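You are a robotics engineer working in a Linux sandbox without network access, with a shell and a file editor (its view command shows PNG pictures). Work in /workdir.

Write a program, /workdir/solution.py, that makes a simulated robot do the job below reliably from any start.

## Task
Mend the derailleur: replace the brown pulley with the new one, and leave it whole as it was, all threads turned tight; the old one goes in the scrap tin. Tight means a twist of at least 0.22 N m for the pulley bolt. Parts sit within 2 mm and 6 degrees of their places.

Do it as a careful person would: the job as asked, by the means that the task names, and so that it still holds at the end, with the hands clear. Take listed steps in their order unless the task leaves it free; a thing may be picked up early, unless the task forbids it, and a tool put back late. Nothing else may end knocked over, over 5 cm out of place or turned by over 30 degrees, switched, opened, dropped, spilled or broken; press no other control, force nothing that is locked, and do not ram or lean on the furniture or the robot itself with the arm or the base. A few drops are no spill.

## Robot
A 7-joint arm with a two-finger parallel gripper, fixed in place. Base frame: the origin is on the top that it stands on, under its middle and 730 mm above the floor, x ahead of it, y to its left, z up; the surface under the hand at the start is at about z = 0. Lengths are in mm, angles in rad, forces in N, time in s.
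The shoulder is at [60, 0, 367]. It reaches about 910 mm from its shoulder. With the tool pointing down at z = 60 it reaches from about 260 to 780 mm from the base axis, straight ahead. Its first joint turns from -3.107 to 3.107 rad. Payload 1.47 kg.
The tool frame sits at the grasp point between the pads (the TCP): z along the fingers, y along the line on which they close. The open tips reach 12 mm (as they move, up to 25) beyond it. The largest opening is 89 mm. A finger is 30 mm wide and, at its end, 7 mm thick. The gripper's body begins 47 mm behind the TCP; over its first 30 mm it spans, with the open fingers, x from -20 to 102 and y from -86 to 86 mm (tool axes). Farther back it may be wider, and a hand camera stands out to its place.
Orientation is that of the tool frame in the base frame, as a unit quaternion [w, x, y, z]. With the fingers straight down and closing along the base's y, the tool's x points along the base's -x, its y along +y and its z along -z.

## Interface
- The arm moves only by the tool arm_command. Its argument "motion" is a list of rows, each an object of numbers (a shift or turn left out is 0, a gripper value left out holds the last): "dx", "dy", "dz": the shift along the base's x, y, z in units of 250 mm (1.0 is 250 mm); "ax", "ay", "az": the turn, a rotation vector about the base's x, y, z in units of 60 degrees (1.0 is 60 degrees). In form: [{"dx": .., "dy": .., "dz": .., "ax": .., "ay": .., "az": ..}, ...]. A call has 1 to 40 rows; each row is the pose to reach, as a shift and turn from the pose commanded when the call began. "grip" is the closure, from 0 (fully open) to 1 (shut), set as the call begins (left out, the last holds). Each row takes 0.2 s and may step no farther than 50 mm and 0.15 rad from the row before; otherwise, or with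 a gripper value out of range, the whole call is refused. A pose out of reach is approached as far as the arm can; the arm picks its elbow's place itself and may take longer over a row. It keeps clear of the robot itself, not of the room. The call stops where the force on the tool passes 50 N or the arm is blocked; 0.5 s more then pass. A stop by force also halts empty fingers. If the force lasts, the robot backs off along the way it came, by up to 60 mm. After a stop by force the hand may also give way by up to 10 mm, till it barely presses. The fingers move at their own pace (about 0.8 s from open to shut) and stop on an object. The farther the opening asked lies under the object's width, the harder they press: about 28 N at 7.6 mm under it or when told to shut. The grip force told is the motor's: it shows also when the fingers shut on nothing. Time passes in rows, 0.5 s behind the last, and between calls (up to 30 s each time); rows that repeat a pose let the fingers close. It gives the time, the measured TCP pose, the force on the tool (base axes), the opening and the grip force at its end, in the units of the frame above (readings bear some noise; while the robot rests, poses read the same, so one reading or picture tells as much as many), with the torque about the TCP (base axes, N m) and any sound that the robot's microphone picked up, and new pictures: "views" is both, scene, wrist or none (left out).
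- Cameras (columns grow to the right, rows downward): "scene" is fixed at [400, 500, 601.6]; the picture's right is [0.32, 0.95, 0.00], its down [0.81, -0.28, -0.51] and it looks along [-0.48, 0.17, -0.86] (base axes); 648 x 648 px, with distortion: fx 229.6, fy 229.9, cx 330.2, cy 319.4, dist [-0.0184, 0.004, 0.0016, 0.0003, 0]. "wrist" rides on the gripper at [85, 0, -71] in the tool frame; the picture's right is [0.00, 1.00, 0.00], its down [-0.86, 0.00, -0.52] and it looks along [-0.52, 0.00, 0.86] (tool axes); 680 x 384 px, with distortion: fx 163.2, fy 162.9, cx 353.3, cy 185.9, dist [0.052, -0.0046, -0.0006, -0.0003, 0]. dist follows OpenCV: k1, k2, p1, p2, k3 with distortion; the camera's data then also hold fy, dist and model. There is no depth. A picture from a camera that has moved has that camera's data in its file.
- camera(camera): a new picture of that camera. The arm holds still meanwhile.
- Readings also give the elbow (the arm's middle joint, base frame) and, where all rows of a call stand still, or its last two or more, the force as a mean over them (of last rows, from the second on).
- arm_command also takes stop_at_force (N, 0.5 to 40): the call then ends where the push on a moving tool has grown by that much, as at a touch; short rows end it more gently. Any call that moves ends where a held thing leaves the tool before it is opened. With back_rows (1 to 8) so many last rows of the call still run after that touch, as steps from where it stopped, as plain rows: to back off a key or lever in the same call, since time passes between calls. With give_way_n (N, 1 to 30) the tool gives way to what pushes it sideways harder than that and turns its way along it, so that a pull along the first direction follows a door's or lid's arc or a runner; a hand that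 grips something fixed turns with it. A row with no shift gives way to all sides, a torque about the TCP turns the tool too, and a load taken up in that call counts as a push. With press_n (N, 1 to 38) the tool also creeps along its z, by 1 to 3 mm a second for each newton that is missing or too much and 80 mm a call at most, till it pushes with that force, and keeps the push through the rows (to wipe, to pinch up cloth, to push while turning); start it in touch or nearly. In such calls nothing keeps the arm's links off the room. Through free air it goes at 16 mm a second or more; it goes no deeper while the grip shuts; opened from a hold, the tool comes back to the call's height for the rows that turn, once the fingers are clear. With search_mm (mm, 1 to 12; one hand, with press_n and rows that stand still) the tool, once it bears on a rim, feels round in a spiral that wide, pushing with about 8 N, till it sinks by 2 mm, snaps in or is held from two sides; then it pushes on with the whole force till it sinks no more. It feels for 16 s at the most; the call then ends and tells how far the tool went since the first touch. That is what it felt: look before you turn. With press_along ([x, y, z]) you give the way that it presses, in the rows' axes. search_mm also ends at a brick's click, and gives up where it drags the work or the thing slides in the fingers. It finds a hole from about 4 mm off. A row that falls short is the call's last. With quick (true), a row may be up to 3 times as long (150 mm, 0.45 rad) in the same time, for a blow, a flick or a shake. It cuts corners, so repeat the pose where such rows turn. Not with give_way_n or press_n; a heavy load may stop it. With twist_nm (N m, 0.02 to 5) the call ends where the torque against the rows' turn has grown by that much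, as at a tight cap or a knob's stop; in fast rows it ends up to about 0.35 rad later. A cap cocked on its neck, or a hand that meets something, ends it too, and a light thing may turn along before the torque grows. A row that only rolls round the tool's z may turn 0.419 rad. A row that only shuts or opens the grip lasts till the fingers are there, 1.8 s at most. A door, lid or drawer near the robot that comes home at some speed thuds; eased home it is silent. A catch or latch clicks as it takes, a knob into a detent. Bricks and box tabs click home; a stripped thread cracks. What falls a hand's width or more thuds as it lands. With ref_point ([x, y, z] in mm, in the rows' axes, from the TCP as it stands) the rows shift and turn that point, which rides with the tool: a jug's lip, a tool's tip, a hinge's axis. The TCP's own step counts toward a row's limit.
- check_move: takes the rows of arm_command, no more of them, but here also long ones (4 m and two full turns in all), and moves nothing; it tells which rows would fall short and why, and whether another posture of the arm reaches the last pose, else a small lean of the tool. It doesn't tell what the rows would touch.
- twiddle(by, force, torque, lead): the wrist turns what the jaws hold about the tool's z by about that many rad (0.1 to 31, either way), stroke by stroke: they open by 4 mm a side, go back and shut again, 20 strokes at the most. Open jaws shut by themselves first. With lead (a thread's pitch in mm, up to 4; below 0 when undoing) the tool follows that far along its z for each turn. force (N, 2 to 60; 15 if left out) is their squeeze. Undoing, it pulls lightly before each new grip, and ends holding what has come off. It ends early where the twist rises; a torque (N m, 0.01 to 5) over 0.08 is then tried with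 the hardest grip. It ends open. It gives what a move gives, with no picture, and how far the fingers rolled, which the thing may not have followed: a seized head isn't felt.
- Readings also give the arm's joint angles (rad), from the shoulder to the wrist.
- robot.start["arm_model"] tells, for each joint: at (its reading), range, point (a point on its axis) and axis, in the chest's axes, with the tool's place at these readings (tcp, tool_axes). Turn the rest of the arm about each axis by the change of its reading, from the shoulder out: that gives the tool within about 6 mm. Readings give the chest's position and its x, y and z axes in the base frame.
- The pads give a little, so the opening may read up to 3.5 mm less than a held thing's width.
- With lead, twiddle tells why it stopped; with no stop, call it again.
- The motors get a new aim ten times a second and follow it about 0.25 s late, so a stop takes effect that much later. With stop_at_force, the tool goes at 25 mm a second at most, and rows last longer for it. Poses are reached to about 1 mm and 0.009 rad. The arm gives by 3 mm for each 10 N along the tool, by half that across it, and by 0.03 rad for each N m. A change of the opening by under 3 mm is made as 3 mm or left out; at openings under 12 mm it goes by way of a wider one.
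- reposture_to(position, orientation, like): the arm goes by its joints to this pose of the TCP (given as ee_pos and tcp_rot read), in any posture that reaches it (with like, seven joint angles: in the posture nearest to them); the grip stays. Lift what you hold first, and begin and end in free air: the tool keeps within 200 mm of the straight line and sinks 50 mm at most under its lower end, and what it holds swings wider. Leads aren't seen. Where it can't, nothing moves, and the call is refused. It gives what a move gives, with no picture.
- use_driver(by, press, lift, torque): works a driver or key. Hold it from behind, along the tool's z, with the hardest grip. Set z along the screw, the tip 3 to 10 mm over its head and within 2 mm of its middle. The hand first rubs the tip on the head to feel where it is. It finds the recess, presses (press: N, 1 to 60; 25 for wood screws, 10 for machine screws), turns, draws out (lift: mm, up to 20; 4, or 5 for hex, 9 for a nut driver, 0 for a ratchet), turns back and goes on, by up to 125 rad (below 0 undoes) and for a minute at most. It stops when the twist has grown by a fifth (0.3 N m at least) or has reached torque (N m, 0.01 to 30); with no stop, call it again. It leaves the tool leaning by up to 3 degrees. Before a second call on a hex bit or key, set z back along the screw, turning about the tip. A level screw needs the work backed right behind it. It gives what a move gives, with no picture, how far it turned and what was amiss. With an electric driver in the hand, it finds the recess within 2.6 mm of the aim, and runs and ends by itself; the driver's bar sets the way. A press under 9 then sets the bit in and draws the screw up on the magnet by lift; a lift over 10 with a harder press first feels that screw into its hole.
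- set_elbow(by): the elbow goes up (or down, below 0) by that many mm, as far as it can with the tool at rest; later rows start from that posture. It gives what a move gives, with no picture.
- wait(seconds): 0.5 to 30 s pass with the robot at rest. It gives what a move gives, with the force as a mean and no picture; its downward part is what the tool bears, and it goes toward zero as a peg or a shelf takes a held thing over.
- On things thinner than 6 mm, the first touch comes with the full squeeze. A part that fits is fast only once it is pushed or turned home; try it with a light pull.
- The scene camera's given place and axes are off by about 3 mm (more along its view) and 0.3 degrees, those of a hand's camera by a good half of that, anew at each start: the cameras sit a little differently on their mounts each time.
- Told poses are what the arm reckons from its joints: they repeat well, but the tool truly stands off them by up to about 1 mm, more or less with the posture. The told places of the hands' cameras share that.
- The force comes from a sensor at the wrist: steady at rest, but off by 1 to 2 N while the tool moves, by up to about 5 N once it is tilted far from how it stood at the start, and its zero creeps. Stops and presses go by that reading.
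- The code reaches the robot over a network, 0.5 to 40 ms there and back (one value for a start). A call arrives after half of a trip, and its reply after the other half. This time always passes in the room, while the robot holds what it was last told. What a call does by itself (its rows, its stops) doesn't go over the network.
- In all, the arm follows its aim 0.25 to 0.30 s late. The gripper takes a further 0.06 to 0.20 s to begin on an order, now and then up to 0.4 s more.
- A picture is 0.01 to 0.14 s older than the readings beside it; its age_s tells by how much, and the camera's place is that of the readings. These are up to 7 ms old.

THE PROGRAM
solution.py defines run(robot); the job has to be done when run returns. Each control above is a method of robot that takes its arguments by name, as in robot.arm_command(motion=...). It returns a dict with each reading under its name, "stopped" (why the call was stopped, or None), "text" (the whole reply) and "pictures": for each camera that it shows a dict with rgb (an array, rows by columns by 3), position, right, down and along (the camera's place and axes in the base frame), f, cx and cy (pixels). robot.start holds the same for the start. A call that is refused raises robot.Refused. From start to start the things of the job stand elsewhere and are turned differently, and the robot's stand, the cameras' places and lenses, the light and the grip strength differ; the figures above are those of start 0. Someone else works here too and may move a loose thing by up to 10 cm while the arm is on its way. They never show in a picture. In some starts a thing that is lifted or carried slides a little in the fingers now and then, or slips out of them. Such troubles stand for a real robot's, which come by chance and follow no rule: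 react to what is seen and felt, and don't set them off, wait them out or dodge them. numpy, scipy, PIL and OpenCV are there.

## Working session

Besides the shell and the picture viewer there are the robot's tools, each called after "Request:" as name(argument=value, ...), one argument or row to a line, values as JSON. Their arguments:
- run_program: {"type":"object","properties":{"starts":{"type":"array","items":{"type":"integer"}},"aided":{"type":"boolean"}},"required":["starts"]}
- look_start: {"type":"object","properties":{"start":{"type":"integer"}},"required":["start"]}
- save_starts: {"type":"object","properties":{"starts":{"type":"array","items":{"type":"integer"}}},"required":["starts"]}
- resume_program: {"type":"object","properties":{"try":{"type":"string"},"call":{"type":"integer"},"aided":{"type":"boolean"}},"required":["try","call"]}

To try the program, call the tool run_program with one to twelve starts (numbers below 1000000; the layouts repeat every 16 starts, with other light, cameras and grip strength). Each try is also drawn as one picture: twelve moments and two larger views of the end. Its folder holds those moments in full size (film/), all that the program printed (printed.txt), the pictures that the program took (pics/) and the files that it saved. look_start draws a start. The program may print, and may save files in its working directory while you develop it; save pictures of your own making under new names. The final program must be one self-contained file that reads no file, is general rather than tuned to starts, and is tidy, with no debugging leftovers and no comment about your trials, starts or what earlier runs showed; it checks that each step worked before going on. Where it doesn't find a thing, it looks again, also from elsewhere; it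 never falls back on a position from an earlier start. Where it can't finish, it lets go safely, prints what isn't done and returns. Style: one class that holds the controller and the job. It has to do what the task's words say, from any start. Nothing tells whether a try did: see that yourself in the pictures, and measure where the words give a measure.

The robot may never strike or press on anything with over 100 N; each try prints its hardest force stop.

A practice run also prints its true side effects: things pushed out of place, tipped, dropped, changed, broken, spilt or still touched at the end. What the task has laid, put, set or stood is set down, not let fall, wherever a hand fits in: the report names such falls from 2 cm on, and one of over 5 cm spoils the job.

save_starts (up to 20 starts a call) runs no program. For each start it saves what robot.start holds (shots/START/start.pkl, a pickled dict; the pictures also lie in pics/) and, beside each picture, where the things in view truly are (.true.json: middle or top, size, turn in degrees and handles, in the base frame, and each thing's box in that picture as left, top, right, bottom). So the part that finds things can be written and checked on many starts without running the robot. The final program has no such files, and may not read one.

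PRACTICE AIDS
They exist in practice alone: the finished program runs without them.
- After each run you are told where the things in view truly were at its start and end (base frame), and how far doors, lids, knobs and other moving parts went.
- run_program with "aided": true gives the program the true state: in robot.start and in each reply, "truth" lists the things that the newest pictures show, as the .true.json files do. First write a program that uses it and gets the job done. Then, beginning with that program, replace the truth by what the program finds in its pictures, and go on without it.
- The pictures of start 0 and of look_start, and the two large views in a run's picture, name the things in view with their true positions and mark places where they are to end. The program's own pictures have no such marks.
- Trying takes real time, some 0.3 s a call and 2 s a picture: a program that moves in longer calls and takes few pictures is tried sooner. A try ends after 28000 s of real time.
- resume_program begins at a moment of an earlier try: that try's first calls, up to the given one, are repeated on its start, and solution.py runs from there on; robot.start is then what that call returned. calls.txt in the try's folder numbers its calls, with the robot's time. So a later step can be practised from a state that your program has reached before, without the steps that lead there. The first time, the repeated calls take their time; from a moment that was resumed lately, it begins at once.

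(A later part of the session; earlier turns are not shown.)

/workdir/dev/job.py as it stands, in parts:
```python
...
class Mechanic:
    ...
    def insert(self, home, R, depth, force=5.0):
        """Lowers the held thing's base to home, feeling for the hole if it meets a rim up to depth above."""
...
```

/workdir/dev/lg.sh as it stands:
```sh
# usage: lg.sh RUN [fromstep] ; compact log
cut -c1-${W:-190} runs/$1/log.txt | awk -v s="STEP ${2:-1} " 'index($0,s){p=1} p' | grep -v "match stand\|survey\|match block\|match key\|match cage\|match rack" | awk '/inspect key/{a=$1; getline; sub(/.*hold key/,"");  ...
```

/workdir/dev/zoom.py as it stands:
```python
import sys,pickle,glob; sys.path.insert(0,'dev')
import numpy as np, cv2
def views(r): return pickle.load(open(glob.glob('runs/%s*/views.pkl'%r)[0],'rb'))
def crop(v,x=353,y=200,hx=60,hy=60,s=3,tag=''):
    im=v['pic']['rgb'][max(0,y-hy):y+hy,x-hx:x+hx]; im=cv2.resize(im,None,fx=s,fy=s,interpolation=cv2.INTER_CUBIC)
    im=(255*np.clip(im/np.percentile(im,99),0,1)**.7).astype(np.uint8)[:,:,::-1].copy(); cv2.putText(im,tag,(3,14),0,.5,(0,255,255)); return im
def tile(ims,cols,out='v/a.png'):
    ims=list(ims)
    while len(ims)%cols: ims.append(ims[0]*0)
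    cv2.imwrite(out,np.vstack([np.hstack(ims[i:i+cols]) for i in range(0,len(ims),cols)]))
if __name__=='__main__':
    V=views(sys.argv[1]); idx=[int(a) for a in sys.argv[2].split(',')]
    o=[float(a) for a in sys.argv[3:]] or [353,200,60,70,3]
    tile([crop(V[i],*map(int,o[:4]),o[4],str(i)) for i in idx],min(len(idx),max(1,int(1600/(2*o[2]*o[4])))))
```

View /workdir/v/a.png

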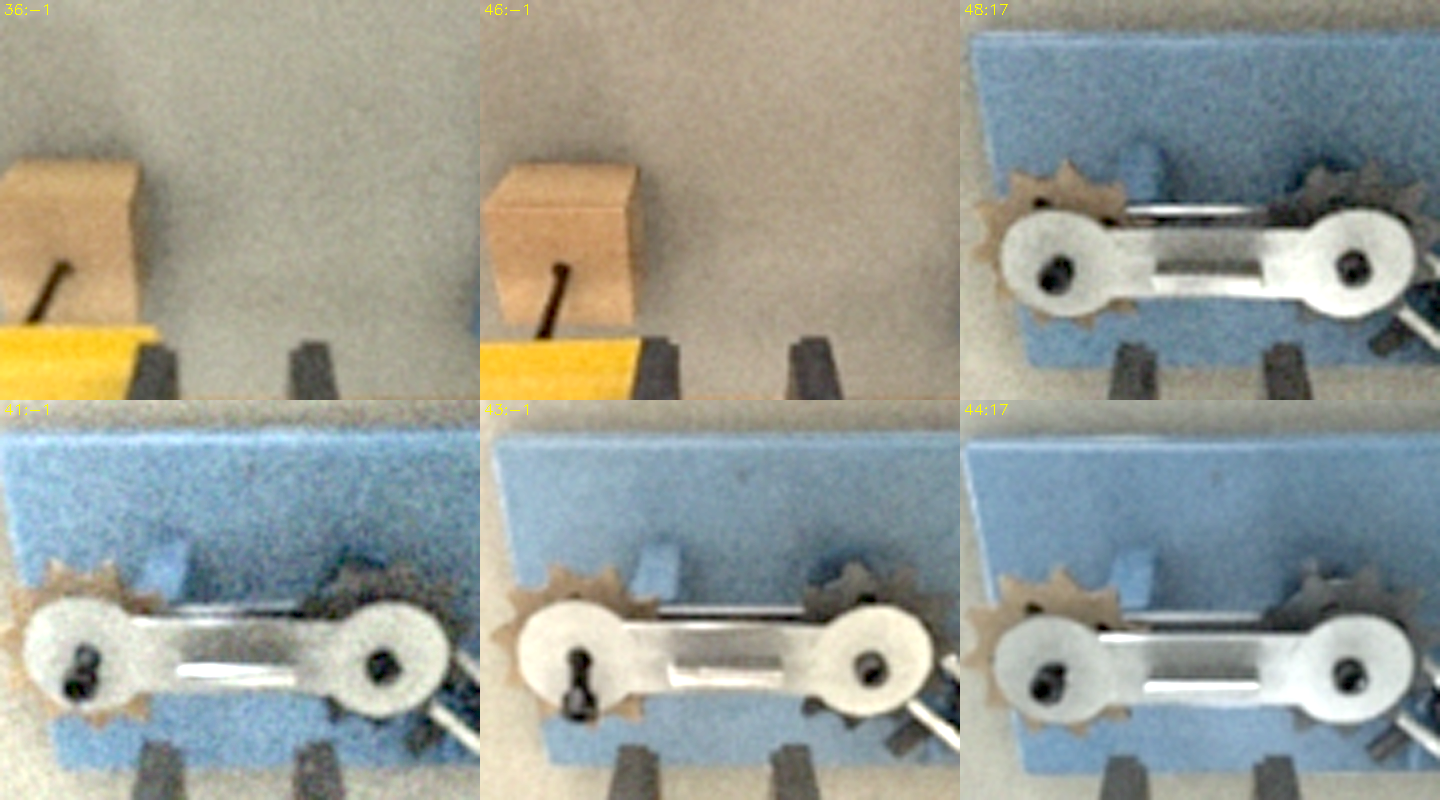

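```bash
cd /workdir; W=170 sh dev/lg.sh 017_start39 7 | grep -v "^strokes\|^stopped" | awk '/STEP 7/{p=1} p' | tail -n 112
```

```text
335/55 === STEP 9 scrap_old_pulley [] t 768.80
338/56 match tin 0.97 0.99 [526.5 378.9] [-0.11 -0.53] 2.85
340/57 match old pulley 0.88 0.93 [292.3 505.1] [1.53 3.38] 8.23
344/58 match pulley again 0.74 0.69 [291.9 505.1] [-0.39 -0.03] -0.16
344/58 pulley z [-0.04 -0.14 -0.43]
346/58 grasp old pulley [0.10 0.23 -0.12] [0.10 0.43 0.08] 44.90 [-0.70 -0.30 -0.40] 27.50
346/58    hold old pulley [-0.27 -0.36 21.7] [-0.04 -0.11 -8.22]
351/59 match tin again 0.65 0.59 [521.6 374.1] [-4.98 -4.85] -0.44
352/59 land old pulley [-0.00 0.37 2.47] [0.04 -0.11 -0.07]
353/59 pressed [0.40 -0.03 0.07] [-0.80 -0.90 2.90]
355/59 === STEP 10 fit_new_pulley [] t 798.00
360/61 match new pulley 0.97 0.98 [265.5 668.4] [-0.52 -0.43] -1.85
364/62 match pulley again 0.90 0.81 [265.4 668.3] [-0.10 -0.06] -0.03
364/62 pulley z [-0.09 0.08 0.26]
366/62 grasp new pulley [0.64 -0.17 0.08] [0.24 -0.27 -0.02] 45.20 [-0.50 -0.30 -0.40] 27.70
366/62    hold new pulley [0.30 -0.10 21.6] [-0.13 -0.00 106.6]
371/63 inspect [0.76 0.63 0.40 0.22 0.13 0.09 0.07] 0.77 [-0.46 0.45 0.00]
371/63    hold new pulley [-0.15 0.35 21.6] [0.00 -0.13 106.6]
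372/63 land new pulley [0.35 -0.35 4.37] [0.03 -0.16 -0.08]
373/63 pressed [-0.15 0.45 -0.03] [-2.30 -3.60 5.80]
380/63 feel [340.3 456.4 72.0] 72.29 [-2.40 -2.70 5.50]
386/63 feel [292.6 504.8 72.0] 72.29 [-1.90 -2.80 5.90]
387/63 === STEP 11 plate_on [] t 839.10
392/65 match plate 0.72 0.92 [418.7 497.5] [-0.28 -0.64] -0.07
396/66 match plate again 0.61 0.65 [418.5 497.7] [-0.24 0.18] -0.16
398/66 grasp plate [-0.01 0.90 0.79] [-0.01 0.70 0.59] 4.00 [-0.50 -0.10 -0.50] 25.20
398/66    hold plate [-0.48 -0.42 31.3] [-0.11 0.04 0.05]
403/67 inspect [0.55 0.57 0.57 0.58 0.56 0.53 0.49] 0.55 [0.44 0.54 -0.00]
403/67    hold plate [-0.04 0.12 31.3] [-0.06 0.15 0.05]
404/67 land plate [-0.59 -0.34 5.30] [-0.05 -0.11 -0.17]
405/67 pressed [-0.19 0.46 -0.10] [-2.00 -3.00 6.10]
412/67 feel [292.9 505.6 75.0] 74.99 [-2.00 -1.90 4.30]
418/67 feel [340.1 456.7 75.0] 74.89 [-1.90 -2.20 5.40]
419/67 === STEP 12 bolt_to_cage [1.00] t 880.30
424/69 match bolt 0.93 0.95 [385.2 605.7] [-0.07 0.72] 0.00
429/69 grasp bolt [-0.41 0.72 -0.23] [-0.21 0.82 0.97] 8.10 [-0.70 0.00 1.10] 28.10
429/69    hold bolt [-0.50 0.70 37.9] [0.04 -0.11 -0.02]
434/70 inspect [0.87 0.76 0.50 0.13 0.18 0.33 0.28] 0.88 [-0.16 0.31 -0.00]
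434/70    hold bolt [-0.66 1.01 37.9] [-0.00 0.00 -0.02]
435/70 land bolt [-0.13 -0.19 13.3] [0.00 0.00 -0.02]
437/70 pressed [0.07 -0.59 -0.60] [-1.50 -2.20 3.60]
439/70 === STEP 13 spin_bolt [1.00 1.00] t 905.60
442/71 bolt height 1 0.83 0.75 63.61
449/72 grasp bolt [0.20 0.35 -0.44] [-0.30 0.85 -0.34] 7.50 [-2.00 1.50 -0.40] 28.00
449/72    hold bolt [-0.49 0.85 39.6] [-0.06 -0.15 0.13]
450/72 twiddle 976.10 None [-0.70 0.75 101.9] 13.70 18.5
454/72 RETRY spin_bolt
456/73 bolt height 1 0.84 0.85 61.43
456/73 === STEP 14 bolt_to_cage [-1.00] t 985.30
460/75 match bolt 0.94 1.00 [414.1 577.6] [0.24 0.70] 0.00
465/75 grasp bolt [-0.24 -0.29 -0.53] [-0.04 0.11 0.77] 8.50 [-0.40 -0.10 -0.10] 28.00
465/75    hold bolt [-0.12 0.08 37.7] [0.04 -0.11 -0.10]
470/76 inspect [0.88 0.76 0.46 0.22 0.15 0.05 0.07] 0.89 [-0.23 0.45 0.00]
470/76    hold bolt [-0.35 0.53 37.7] [0.11 0.04 -0.10]
471/76 land bolt [0.01 0.30 13.7] [-0.11 -0.04 -0.10]
473/76 pressed [-0.49 0.20 -0.70] [-4.30 -3.00 4.50]
475/76 === STEP 15 spin_bolt [-1.00 1.00] t 1008.30
478/77 bolt height -1 0.73 0.50 61.65
478/77 === STEP 16 tighten [1.00] t 1012.00
483/79 key lean [0.07 0.01 1.00] [156.6 598.4 95.0]
486/79 grasp key [0.36 -0.04 -0.34] [0.16 -0.34 -0.34] 15.60 [-0.80 0.10 -0.40] 27.70
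486/79    hold key [0.39 0.32 83.7] [-0.14 0.01 0.19]
490/80 key  [-0.04 0.87 85.3] [-0.53 -0.29 0.19]
490/80 bolt height 1 0.81 0.95 61.97
493/81 key  [-0.03 0.87 85.1] [-0.53 -0.29 0.19]
494/81 key on [292.1 505.9 0.00] [292.5 506.1 86.5]
495/81 drive 1097.70 0.00 the bit has found no recess [294.8 510.0 80.2] [0.05 -0.09 -0.02] [1.53 -0.44 0.01]
498/81 RETRY tighten
500/82 key  [-0.06 0.16 85.0] [-0.03 -0.31 0.19]
500/82 bolt height 1 0.81 1.00 62.12
503/83 key  [-0.06 0.16 84.9] [-0.03 -0.31 0.19]
504/83 key on [292.3 505.8 0.00] [291.9 505.8 86.5]
505/83 drive 1142.40 4.55 the twist has grown [291.6 506.8 80.6] [0.03 -0.12 -0.03] [0.76 0.44 0.00]
521/83 twist 18.00 -0.03 0.44 [-0.16 -0.06 0.44] [292.2 507.9 80.7]
525/83 === STEP 17 tighten [-1.00] t 1161.80
527/84 key  [0.55 0.12 88.9] [0.01 0.14 0.19]
527/84 bolt height -1 0.72 0.60 62.23
531/85 key  [0.57 0.12 94.5] [0.01 0.14 0.19]
532/85 key on [339.5 457.1 0.00] [339.6 457.0 86.0]
533/85 drive 1233.60 6.47  [340.0 458.1 88.1] [0.04 -0.05 -0.03] [0.41 0.01 0.00]
536/85 RETRY tighten
538/86 key  [0.60 0.11 106.1] [0.01 0.14 0.19]
538/86 bolt height -1 0.70 0.65 62.19
542/87 key  [0.60 0.11 105.7] [0.01 0.14 0.19]
543/87 key on [339.6 457.7 0.00] [340.5 458.2 86.5]
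544/87 drive 1296.20 5.24  [340.0 455.6 81.6] [0.02 -0.10 -0.04] [0.86 0.13 0.00]
547/87 RETRY tighten
549/88 key  [0.61 0.11 111.8] [0.01 0.14 0.19]
553/89 key  [0.61 0.11 112.0] [0.01 0.14 0.19]
554/89 land key [0.35 -0.36 34.2] [0.25 0.17 0.12]
555/89    STOP arm_command stopped in row 3: the force on the tool changed by as much as was aske [153.2 596.1 155.1] [-0.90 -1.10 0.00] 16.00
556/89 pressed [0.35 -0.46 29.7] [-1.00 -2.80 4.80]
557/89 searched [0.55 -2.06 29.5] [-0.80 2.60 6.60] None chest axes: [[1.0, 0.0, 0.0], [0.0, 1.0, 0.0001], [0.0, -0.0001, 1.0]]
558/89 searched [0.15 -4.06 29.1] [-0.10 2.70 5.30] None chest axes: [[1.0, 0.0, 0.0], [0.0, 1.0, 0.0001], [0.0, -0.0001, 1.0]]
559/89 searched [0.25 -5.96 29.2] [0.20 3.40 4.80] None chest axes: [[1.0, 0.0, 0.0], [0.0, 1.0, 0.0001], [0.0, -0.0001, 1.0]]
560/89 RETRY return_key
563/90 key  [0.61 0.11 110.9] [0.01 0.14 0.19]
566/91 key  [0.61 0.11 111.0] [0.01 0.14 0.19]
567/91 land key [-0.19 0.39 34.4] [-0.01 0.15 -0.03]
568/91    STOP arm_command stopped in row 3: the force on the tool changed by as much as was aske [153.1 597.7 154.1] [-1.00 -0.50 0.20] 16.00
569/91 pressed [-0.09 0.69 29.8] [-1.20 -2.10 4.80]
570/91 searched [1.01 -0.41 29.6] [-3.00 3.60 4.30] None chest axes: [[1.0, 0.0, 0.0], [0.0, 1.0, 0.0001], [0.0, -0.0001, 1.0]]
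571/91 searched [0.61 0.59 28.5] [-2.00 -2.30 6.60] None chest axes: [[1.0, 0.0, 0.0], [0.0, 1.0, 0.0001], [0.0, -0.0001, 1.0]]
572/91 searched [0.71 1.29 28.3] [-2.20 -3.70 8.00] None chest axes: [[1.0, 0.0, 0.0], [0.0, 1.0, 0.0002], [0.0, -0.0002, 1.0]]
573/91 RETRY return_key
576/92 key  [0.61 0.11 110.8] [0.01 0.14 0.19]
579/93 key  [0.61 0.11 110.1] [0.01 0.14 0.19]
580/93 land key [-0.08 0.18 33.6] [-0.10 -0.06 -0.03]
581/93    STOP arm_command stopped in row 3: the force on the tool changed by as much as was aske [152.3 597.9 152.3] [-1.20 -1.00 0.60] 16.00
582/93 pressed [-0.48 0.48 29.2] [-1.50 -2.10 4.80]
583/93    STOP arm_command stopped in row 6: it sank and bears again, or is held from two sides [158.6 586.4 117.4] [-1.00 -0.40 0.20] 16.00
583/93 searched [6.02 -11.5 -5.66] [-1.00 -0.40 0.20] stopped in row 6: it sank and bears again, or is held from two sides; 
```

```bash
cd /workdir; for s in 32 35 36 38 39 41 43 44 46 47 48 49; do echo "$s: $(W=120 sh dev/lg.sh 017_start$s 1 | awk '/STEP 3/{p=1} /STEP 4/{p=0} p' | grep " key \|pressed\|searched" | sed 's/stopped in.*//; s/None chest.*//' | cut -d' ' -f2- | sed 's/\] \[.*/]/' | tr '\n' ';')"; done; python3 - <<'E'
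import sys; sys.path.insert(0,'dev')
from zoom import *
ims=[]
for r,i in (('017_start44',13),('017_start32',13),('017_start48',13),('017_start39',89)):
    V=views(r); ims.append(crop(V[i],353,172,22,28,9,r[-2:]+':%d'%i))
tile(ims,4)
E
```

```text
32: key  [-0.34 0.34 85.2];key  [-0.34 0.34 85.4];land key [-0.02 -0.03 33.7];pressed [0.18 0.97 0.83];
35: key  [-0.59 0.53 90.6];key  [-0.59 0.53 90.4];land key [-0.01 -0.46 34.1];pressed [0.29 0.64 1.23];
36: key  [-0.89 0.31 83.7];key  [-0.89 0.31 83.8];land key [-0.49 -0.51 34.2];pressed [-0.19 0.09 0.80];
38: key  [0.38 -0.48 82.2];key  [0.38 -0.48 81.5];land key [-0.09 -0.27 33.3];pressed [0.11 0.43 2.03];
39: key  [-1.03 0.50 83.2];key  [-1.03 0.50 83.0];land key [-0.22 0.79 33.5];pressed [-0.22 0.59 0.83];
41: key  [-1.53 0.44 83.1];key  [-1.53 0.44 82.9];land key [-0.22 -0.17 33.7];pressed [1.18 -0.07 1.40];
43: key  [-1.55 0.39 84.5];key  [-1.54 0.39 83.7];land key [-0.09 0.43 33.9];pressed [0.01 0.43 0.06];
44: key  [-0.69 0.53 84.2];key  [-0.69 0.53 84.0];land key [0.21 -0.07 34.0];pressed [-0.39 0.73 30.9];searched [0.41 -2.87 0.10];
46: key  [-0.12 0.98 83.4];key  [-0.12 0.99 84.0];land key [0.27 -0.08 33.3];pressed [-0.43 -0.08 -0.09];
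47: key  [-0.99 -0.76 85.6];key  [-0.99 -0.75 85.4];land key [0.25 0.56 33.7];pressed [-0.45 0.86 2.31];
48: key  [-0.58 0.77 86.7];key  [-0.58 0.77 86.5];land key [-1.29 -1.16 34.1];pressed [-1.49 -0.06 31.5];searched [1.41 -4.06 1.96];
49: key  [-0.04 -0.27 81.6];key  [-0.05 -0.27 82.4];land key [-0.11 -0.21 33.9];pressed [0.29 0.19 1.08];
```

View /workdir/v/a.png

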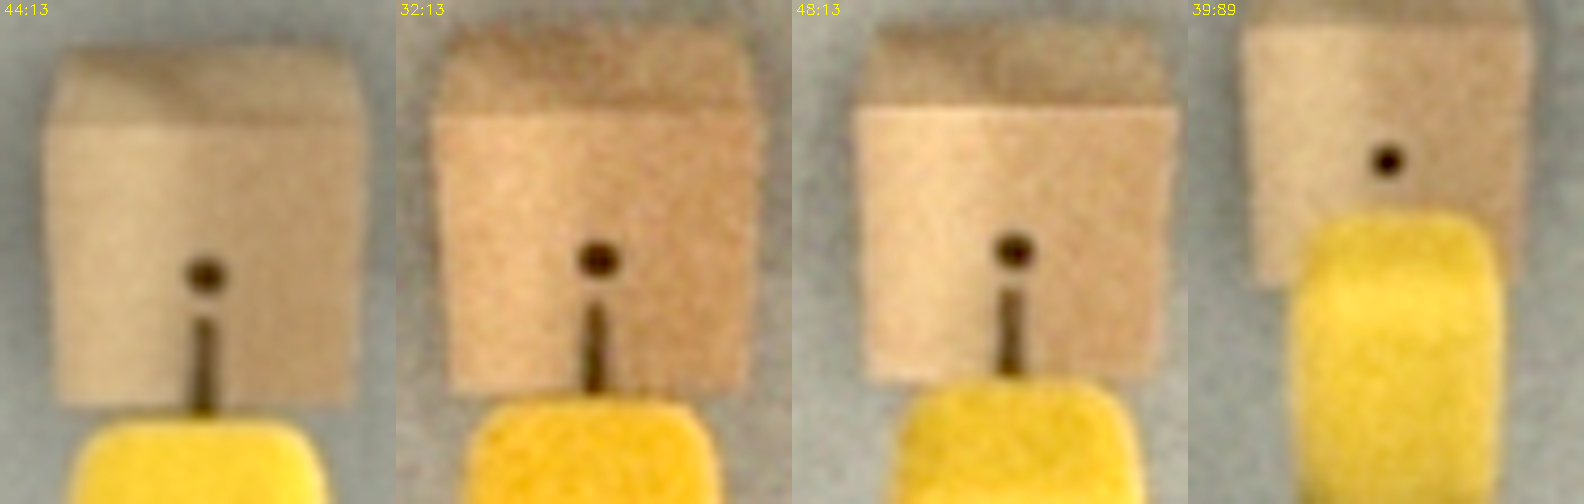

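```bash
cd /workdir; cat dev/vis.py
```

```text
import cv2
import numpy as np
from scipy.spatial.transform import Rotation

X, Y, Z = np.eye(3)
rad = np.radians
norm = np.linalg.norm


# Geometry. A pose is a pair (position, rotation matrix) in the base frame.

def unit(a):
    return a / np.maximum(norm(a, axis=-1, keepdims=True), 1e-9)


def turn(vector):
    return Rotation.from_rotvec(vector).as_matrix()


def rotvec(matrix):
    return Rotation.from_matrix(matrix).as_rotvec()


def wrap(angle, period=2 * np.pi):
    return (angle + period / 2) % period - period / 2


def heading(R):
    return np.arctan2(R[1, 0], R[0, 0])


def down(yaw):
    """The tool pointing straight down with its x along this heading."""
    return turn(yaw * Z) @ np.diag([1.0, -1.0, -1.0])


def spot(pose, x=0.0, y=0.0, z=0.0):
    return pose[0] + pose[1] @ [x, y, z]


# Outlines. Each row is a point on the rim of an upright prism: x, y, top, its outward normal (3),
# the bottom (seen instead of the top on the camera's side) and the tint (3) that fades outward.

ANY, DARK = np.zeros(3), np.full(3, -0.58)
BLUE, RED, GREEN = np.array([-0.75, 0, 0.75]), np.array([0.75, -0.75, 0]), np.array([-0.45, 0.85, -0.4])
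YELLOW, BROWN = np.array([0.45, 0.35, -0.8]), np.array([0.75, 0, -0.75])


def outline(xy, normals, top, bottom, tint):
    n = np.ones((len(xy), 1))
    return np.hstack([xy, n * top, unit(np.array(normals, float)), n * 0, n * bottom, n * tint, n * 0])


def rounded(shape, radius):
    return shape + radius * np.eye(11)[10]


def circle(x, radius, top, bottom, tint, arc=(0, 360)):
    n = max(5, int(radius * rad(arc[1] - arc[0]) / 1.2))
    angles = rad(arc[0] + (np.arange(n) + 0.5) / n * (arc[1] - arc[0]))
    rays = np.column_stack([np.cos(angles), np.sin(angles)])
    return outline([x, 0] + radius * rays, rays, top, bottom, tint)


def line(a, b, top, bottom, tint):
    a, b = np.array(a, float), np.array(b, float)
    n = max(4, int(norm(b - a) / 2.5))
    points = a + np.outer((np.arange(n) + 0.5) / n, b - a)
    return outline(points, np.tile((b - a)[::-1] * [1, -1], (n, 1)), top, bottom, tint)


def rectangle(x0, x1, y0, y1, top, bottom, tint, corner=3):
    sides = (((x0 + corner, y0), (x1 - corner, y0)), ((x1, y0 + corner), (x1, y1 - corner)),
             ((x1 - corner, y1), (x0 + corner, y1)), ((x0, y1 - corner), (x0, y0 + corner)))
    return np.vstack([line(a, b, top, bottom, tint) for a, b in sides])


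def teeth(tint):
    """The rim of an eleven-tooth pulley."""
    phase, radius, slant = np.array([(-0.16, 21.2, -50), (0.16, 21.2, 50), (0.33, 19.3, 28), (0.5, 18.8, 0),
                                     (0.67, 19.3, -28)]).T
    angles = ((np.arange(11)[:, None] + phase) * TOOTH).ravel()
    facing = angles + np.tile(rad(slant), 11)
    return outline(np.tile(radius, 11)[:, None] * np.column_stack([np.cos(angles), np.sin(angles)]),
                   np.column_stack([np.cos(facing), np.sin(facing)]), 5.6, 4.5, tint)


def flanks(radius, low, high):
    """The sides of a dark rod as the hand's camera sees it in the hand."""
    return np.vstack([outline([[0, side * radius]], [[0, side]], z, z, DARK)
                      for z in np.linspace(low, high, 5) for side in (-1, 1)])


def shifted(shape, x=0.0, z=0.0):
    return shape + [x, 0, z, 0, 0, 0, z, 0, 0, 0, 0]


TOOTH = 2 * np.pi / 11
BOARD, SEAT, PLATE_SEAT, AXLE, BOLT_TIGHT, BOLT_LOOSE = 9.0, 64.0, 70.0, 34.0, 61.0, 64.4
STAND = rectangle(-115, 65, -40, 75, 19, 15, BLUE)
PLATE = np.vstack([circle(AXLE, 14, 5, 5, ANY, (-130, 130)), circle(-AXLE, 14, 5, 5, ANY, (50, 310)),
                   line((20, 9), (-20, 9), 5, np.nan, ANY), line((-20, -9), (20, -9), 5, np.nan, ANY)])
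HEAD = circle(0, 4, 19, 14, DARK)
SEATED_PLATE = shifted(PLATE, z=PLATE_SEAT)
CAGE = np.vstack([SEATED_PLATE, shifted(HEAD, AXLE, BOLT_TIGHT), shifted(HEAD, -AXLE, BOLT_TIGHT)])
EMPTY_SEAT = circle(AXLE, 17, SEAT, SEAT - 1, -BLUE, (-140, 140))
HUBS = np.vstack([circle(AXLE, 8, 71.8, 71, -RED), circle(-AXLE, 8, 71.8, 71.8, -DARK)])
NEW_PULLEY = np.vstack([teeth(RED), circle(0, 8, 7.8, 6, -RED)])
OLD_PULLEY = np.vstack([teeth(BROWN), circle(0, 8, 7.8, 6, -BROWN)])
HANDLE = rounded(rectangle(-30, 30, -4, 4, 86, 76, YELLOW, 1), 4)
BLOCK = rectangle(-20, 20, -20, 20, 43.5, 12, BROWN)
RACK = rectangle(-39.6, 39.6, -13.6, 13.6, 19, 12, BROWN)
TIN = rectangle(-54.5, 54.5, -42.5, 42.5, 24.5, 4.5, GREEN, 10)
HELD_BOLT = np.vstack([flanks(2.1, 2, 8)] + [circle(0, 3.6, 19, 19, DARK, (125, 235))] * 2)
HELD_PLATE = circle(AXLE, 14, 5, 5, ANY, (-130, 130))
HANDLE_END = rounded(line((30, -4), (30, 4), 86, 76, ANY), 4)
KEY_TIP = np.vstack([flanks(2.1, 1, 9), circle(0, 2.1, 0, 0, DARK, (-50, 50))])


# Pictures.

def project(view, points):
    q = (np.asarray(points, float) - view["eye"]) @ view["axes"]
    x, y = np.moveaxis(np.clip(q[..., :2] / np.maximum(q[..., 2:], 1.0), -2.6, 2.6), -1, 0)
    k1, k2, p1, p2, k3 = view["dist"]
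    r2 = np.minimum(x * x + y * y, 6.5)
    gain = 1 + r2 * (k1 + r2 * (k2 + r2 * k3))
    return np.stack([view["f"] * (x * gain + 2 * p1 * x * y + p2 * (r2 + 2 * x * x)) + view["cx"],
                     view["fy"] * (y * gain + p1 * (r2 + 2 * y * y) + 2 * p2 * x * y) + view["cy"]], -1)


def inside(view, pixels):
    return np.all((pixels > 3) & (pixels < np.array(view["rgb"].shape[1::-1]) - 4), -1)


def sample(image, pixels):
    return cv2.remap(image, pixels.astype(np.float32), None, cv2.INTER_CUBIC, borderMode=cv2.BORDER_REPLICATE)


def make_view(picture, tool, mount):
    """A picture with its camera's true place, and its colours as linear light and as logarithms."""
    level = picture["rgb"].astype(np.float32) / np.float32(np.median(picture["rgb"]))
    return dict(picture, tool=tool, eye=np.array(picture["position"]) + tool[1] @ mount,
                axes=np.array([picture["right"], picture["down"], picture["along"]]).T,
                light=cv2.GaussianBlur(level ** 2.2, (0, 0), 0.6),
                log=np.log(cv2.GaussianBlur(level, (0, 0), 0.7) + 0.15))


def plan(view, centre, half, scale):
    """The level plane through centre as seen from above: log colours, where they are seen, and the points."""
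    steps = np.arange(-half, half + 1) * scale
    points = centre + steps[None, :, None] * X + steps[:, None, None] * Y
    pixels = project(view, points)
    return sample(view["log"], pixels), inside(view, pixels), points


def silhouette(view, shape, pose):
    """The outline's points, normals and tints as this camera would see them."""
    p, R = pose
    eye, points, normals = (view["eye"] - p) @ R, shape[:, :3].copy(), shape[:, 3:6]
    near = np.sum((eye - points) * normals, 1) > 0
    points[near, 2] = shape[near, 6]
    points += shape[:, 10:] * unit(np.cross(np.cross(Z, normals), eye - points))
    keep = np.isfinite(points[:, 2])
    return points[keep] @ R.T + p, normals[keep] @ R.T, shape[keep, 7:10]


def edge_field(log, seen, tint, blur):
    """Two maps that agree with an outline's normals where it lies on edges of this tint."""
    log = cv2.GaussianBlur(log, (0, 0), blur)
    gx, gy = (-cv2.Sobel(log, -1, *order) / 8 for order in ((1, 0), (0, 1)))
    if tint.any():
        a, b = gx @ tint, gy @ tint
        size = np.hypot(a, b)
        size = np.hypot(size, 2.5 * np.percentile(size[seen], 35) + 0.012)
    else:
        a, b = np.sum(gx * gx - gy * gy, 2), np.sum(2 * gx * gy, 2)
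        size = np.sum(gx * gx + gy * gy, 2)
        size = size + (2 * np.sqrt(np.percentile(size[seen], 25)) + 0.008) ** 2
    return [(m * seen / size).astype(np.float32) for m in (a, b)]


def search(view, shape, near, radius, yaws, count=1):
    """The best places for an upright shape round near, as (score, pose); a full match scores about 0.9."""
    extent = norm(shape[:, :2], axis=1).max()
    scale = float(np.clip(max(extent / 40, radius / 170), 0.5, 2.5))
    level = near + np.median(shape[:, 2]) * Z
    kernels = []
    for yaw in yaws:
        points, normals, tints = silhouette(view, shape, (near, turn(yaw * Z)))
        rays = points - view["eye"]
        flat = view["eye"] + rays * ((level - view["eye"])[2] / rays[:, 2:])
        kernels.append((np.rint((flat - level)[:, :2] / scale).astype(int), heading_of(normals), tints))
    k = max(np.abs(cells).max() for cells, _, _ in kernels)
    half = int(radius / scale) + 1
    log, seen, points = plan(view, level, half + k, scale)
    if seen.sum() < 50:
        return [(0.0, (near, turn(yaws[0] * Z)))]
    fields = [(tint, edge_field(log, seen, tint, 1.0)) for tint in np.unique(shape[:, 7:10], axis=0)]
    scores = np.zeros((len(yaws), 2 * half + 1, 2 * half + 1), np.float32)
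    for score, (cells, angles, tints) in zip(scores, kernels):
        for tint, maps in fields:
            mine = np.all(tints == tint, 1)
            for field, wave in zip(maps, (np.cos, np.sin)):
                kernel = np.zeros((2 * k + 1, 2 * k + 1), np.float32)
                np.add.at(kernel, (cells[mine, 1] + k, cells[mine, 0] + k), wave(angles[mine] * (1 if tint.any() else 2)))
                score += cv2.matchTemplate(field, kernel, cv2.TM_CCORR) / len(cells)
    places = points[k:-k, k:-k] + near - level
    best, found = scores.max(0), []
    for _ in range(count):
        i, j = np.unravel_index(np.argmax(best), best.shape)
        found.append((float(best[i, j]), (places[i, j], turn(yaws[np.argmax(scores[:, i, j])] * Z))))
        best[norm(places - places[i, j], axis=2) < extent] = -1
    return found


def heading_of(vectors):
    return np.arctan2(vectors[..., 1], vectors[..., 0])


def measure_edges(view, shape, pose, span):
    """For each outline point: where it is, how its pixel moves with it, the way to the nearest edge and its weight."""
    points, normals, tints = silhouette(view, shape, pose)
    at = project(view, points)
    out = unit(project(view, points + 0.2 * np.cross(pose[1][:, 2], normals)) - at)[:, ::-1] * [1, -1]
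    out *= np.sign(np.sum(out * (project(view, points + 0.2 * normals) - at), 1))[:, None]
    steps = np.arange(-span - 0.75, span + 0.76, 0.25)
    coarse = span > 2
    profile = sample(view["log" if coarse else "light"], at[:, None] + steps[None, :, None] * out[:, None])
    fall, steps = profile[:, :-4] - profile[:, 4:], steps[3:-3]
    strength = np.where(tints.any(1)[:, None], np.einsum("nsc,nc->ns", fall, tints), norm(fall, axis=2))
    before, here, after = strength[:, :-2], strength[:, 1:-1], strength[:, 2:]
    peaks = np.where((here >= before) & (here > after), np.maximum(here, 0), 0)
    pick = np.arange(len(at)), np.argmax(peaks * np.exp(-0.5 * (steps / span) ** 2), 1)
    offset = steps[pick[1]] + np.clip(0.125 * (before - after)[pick] / np.minimum((before - 2 * here + after)[pick], -1e-6), -0.2, 0.2)
    contrast = peaks[pick] * (3 if coarse else 1 / (profile.mean((1, 2)) + 0.15))
    slopes = np.column_stack([np.sum((project(view, points + 0.1 * e) - at) * out, 1) / 0.1 for e in np.eye(3)])
    return points, slopes, offset, inside(view, at) * contrast ** 2 / (contrast ** 2 + 0.15 ** 2)


def refine(views, shape, pose, freedom=(5, 5, 0, 0, 0, 0.1), spans=(3, 2, 1.5, 1.5), mount_freedom=0.0):
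    """Fits a pose to the edges, within freedom along and about its own axes, and so the camera's mount if asked.

    Gives the pose, the share of the outline that lies on edges and the mount's shift."""
    p, R = pose
    prior = np.diag(1 / np.maximum(np.r_[freedom, [mount_freedom] * 3], 1e-5) ** 2)
    total = np.zeros(9)
    for span in spans:
        rows, offsets, weights = [], [], []
        for view in views:
            tool = view["tool"][1]
            points, slopes, offset, weight = measure_edges(dict(view, eye=view["eye"] + tool @ total[6:]), shape, (p, R), span)
            rows.append(np.hstack([slopes @ R, np.cross(points - p, slopes) @ R, -slopes @ tool]))
            offsets.append(offset)
            weights.append(weight)
        A, b, w = np.vstack(rows), np.concatenate(offsets), np.concatenate(weights)
        step = np.zeros(9)
        for _ in range(6):
            trust = w / (1 + ((b - A @ step) / (0.3 * span)) ** 2) / 0.6 ** 2
            step = np.linalg.solve(A.T @ (A * trust[:, None]) + prior, A.T @ (trust * b) - prior @ total)
        p, R, total = p + R @ step[:3], R @ turn(step[3:6]), total + step
    return (p, R), float(np.mean((w > 0.3) & (np.abs(b - A @ step) < 0.7))), total[6:]


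def free_place(view, wanted, axis, clearance):
    """The nearest place to wanted where the bare board lies clear on both sides of a stroke of +-axis, or None."""
    log, seen, points = plan(view, wanted, 70, 2.0)
    log = cv2.GaussianBlur(log, (0, 0), 1.5)
    hue = log - log.mean(2, keepdims=True)
    grey = seen & (norm(hue, axis=2) < 0.25)
    if not grey.any():
        return None
    bare = (seen & (norm(hue - np.median(hue[grey], 0), axis=2) < 0.08)
            & (np.abs(log[..., 1] - np.median(log[grey, 1])) < 0.5))
    room = 2.0 * cv2.distanceTransform(np.pad(bare[1:-1, 1:-1], 1).astype(np.uint8), cv2.DIST_L2, 5)
    fits = np.all([np.roll(room, np.rint(t * axis[1::-1] / 2).astype(int), (0, 1)) > clearance
                   for t in (-1, -0.5, 0, 0.5, 1)], 0)
    return min(points[fits], key=lambda p: norm(p - wanted)) if fits.any() else None
```

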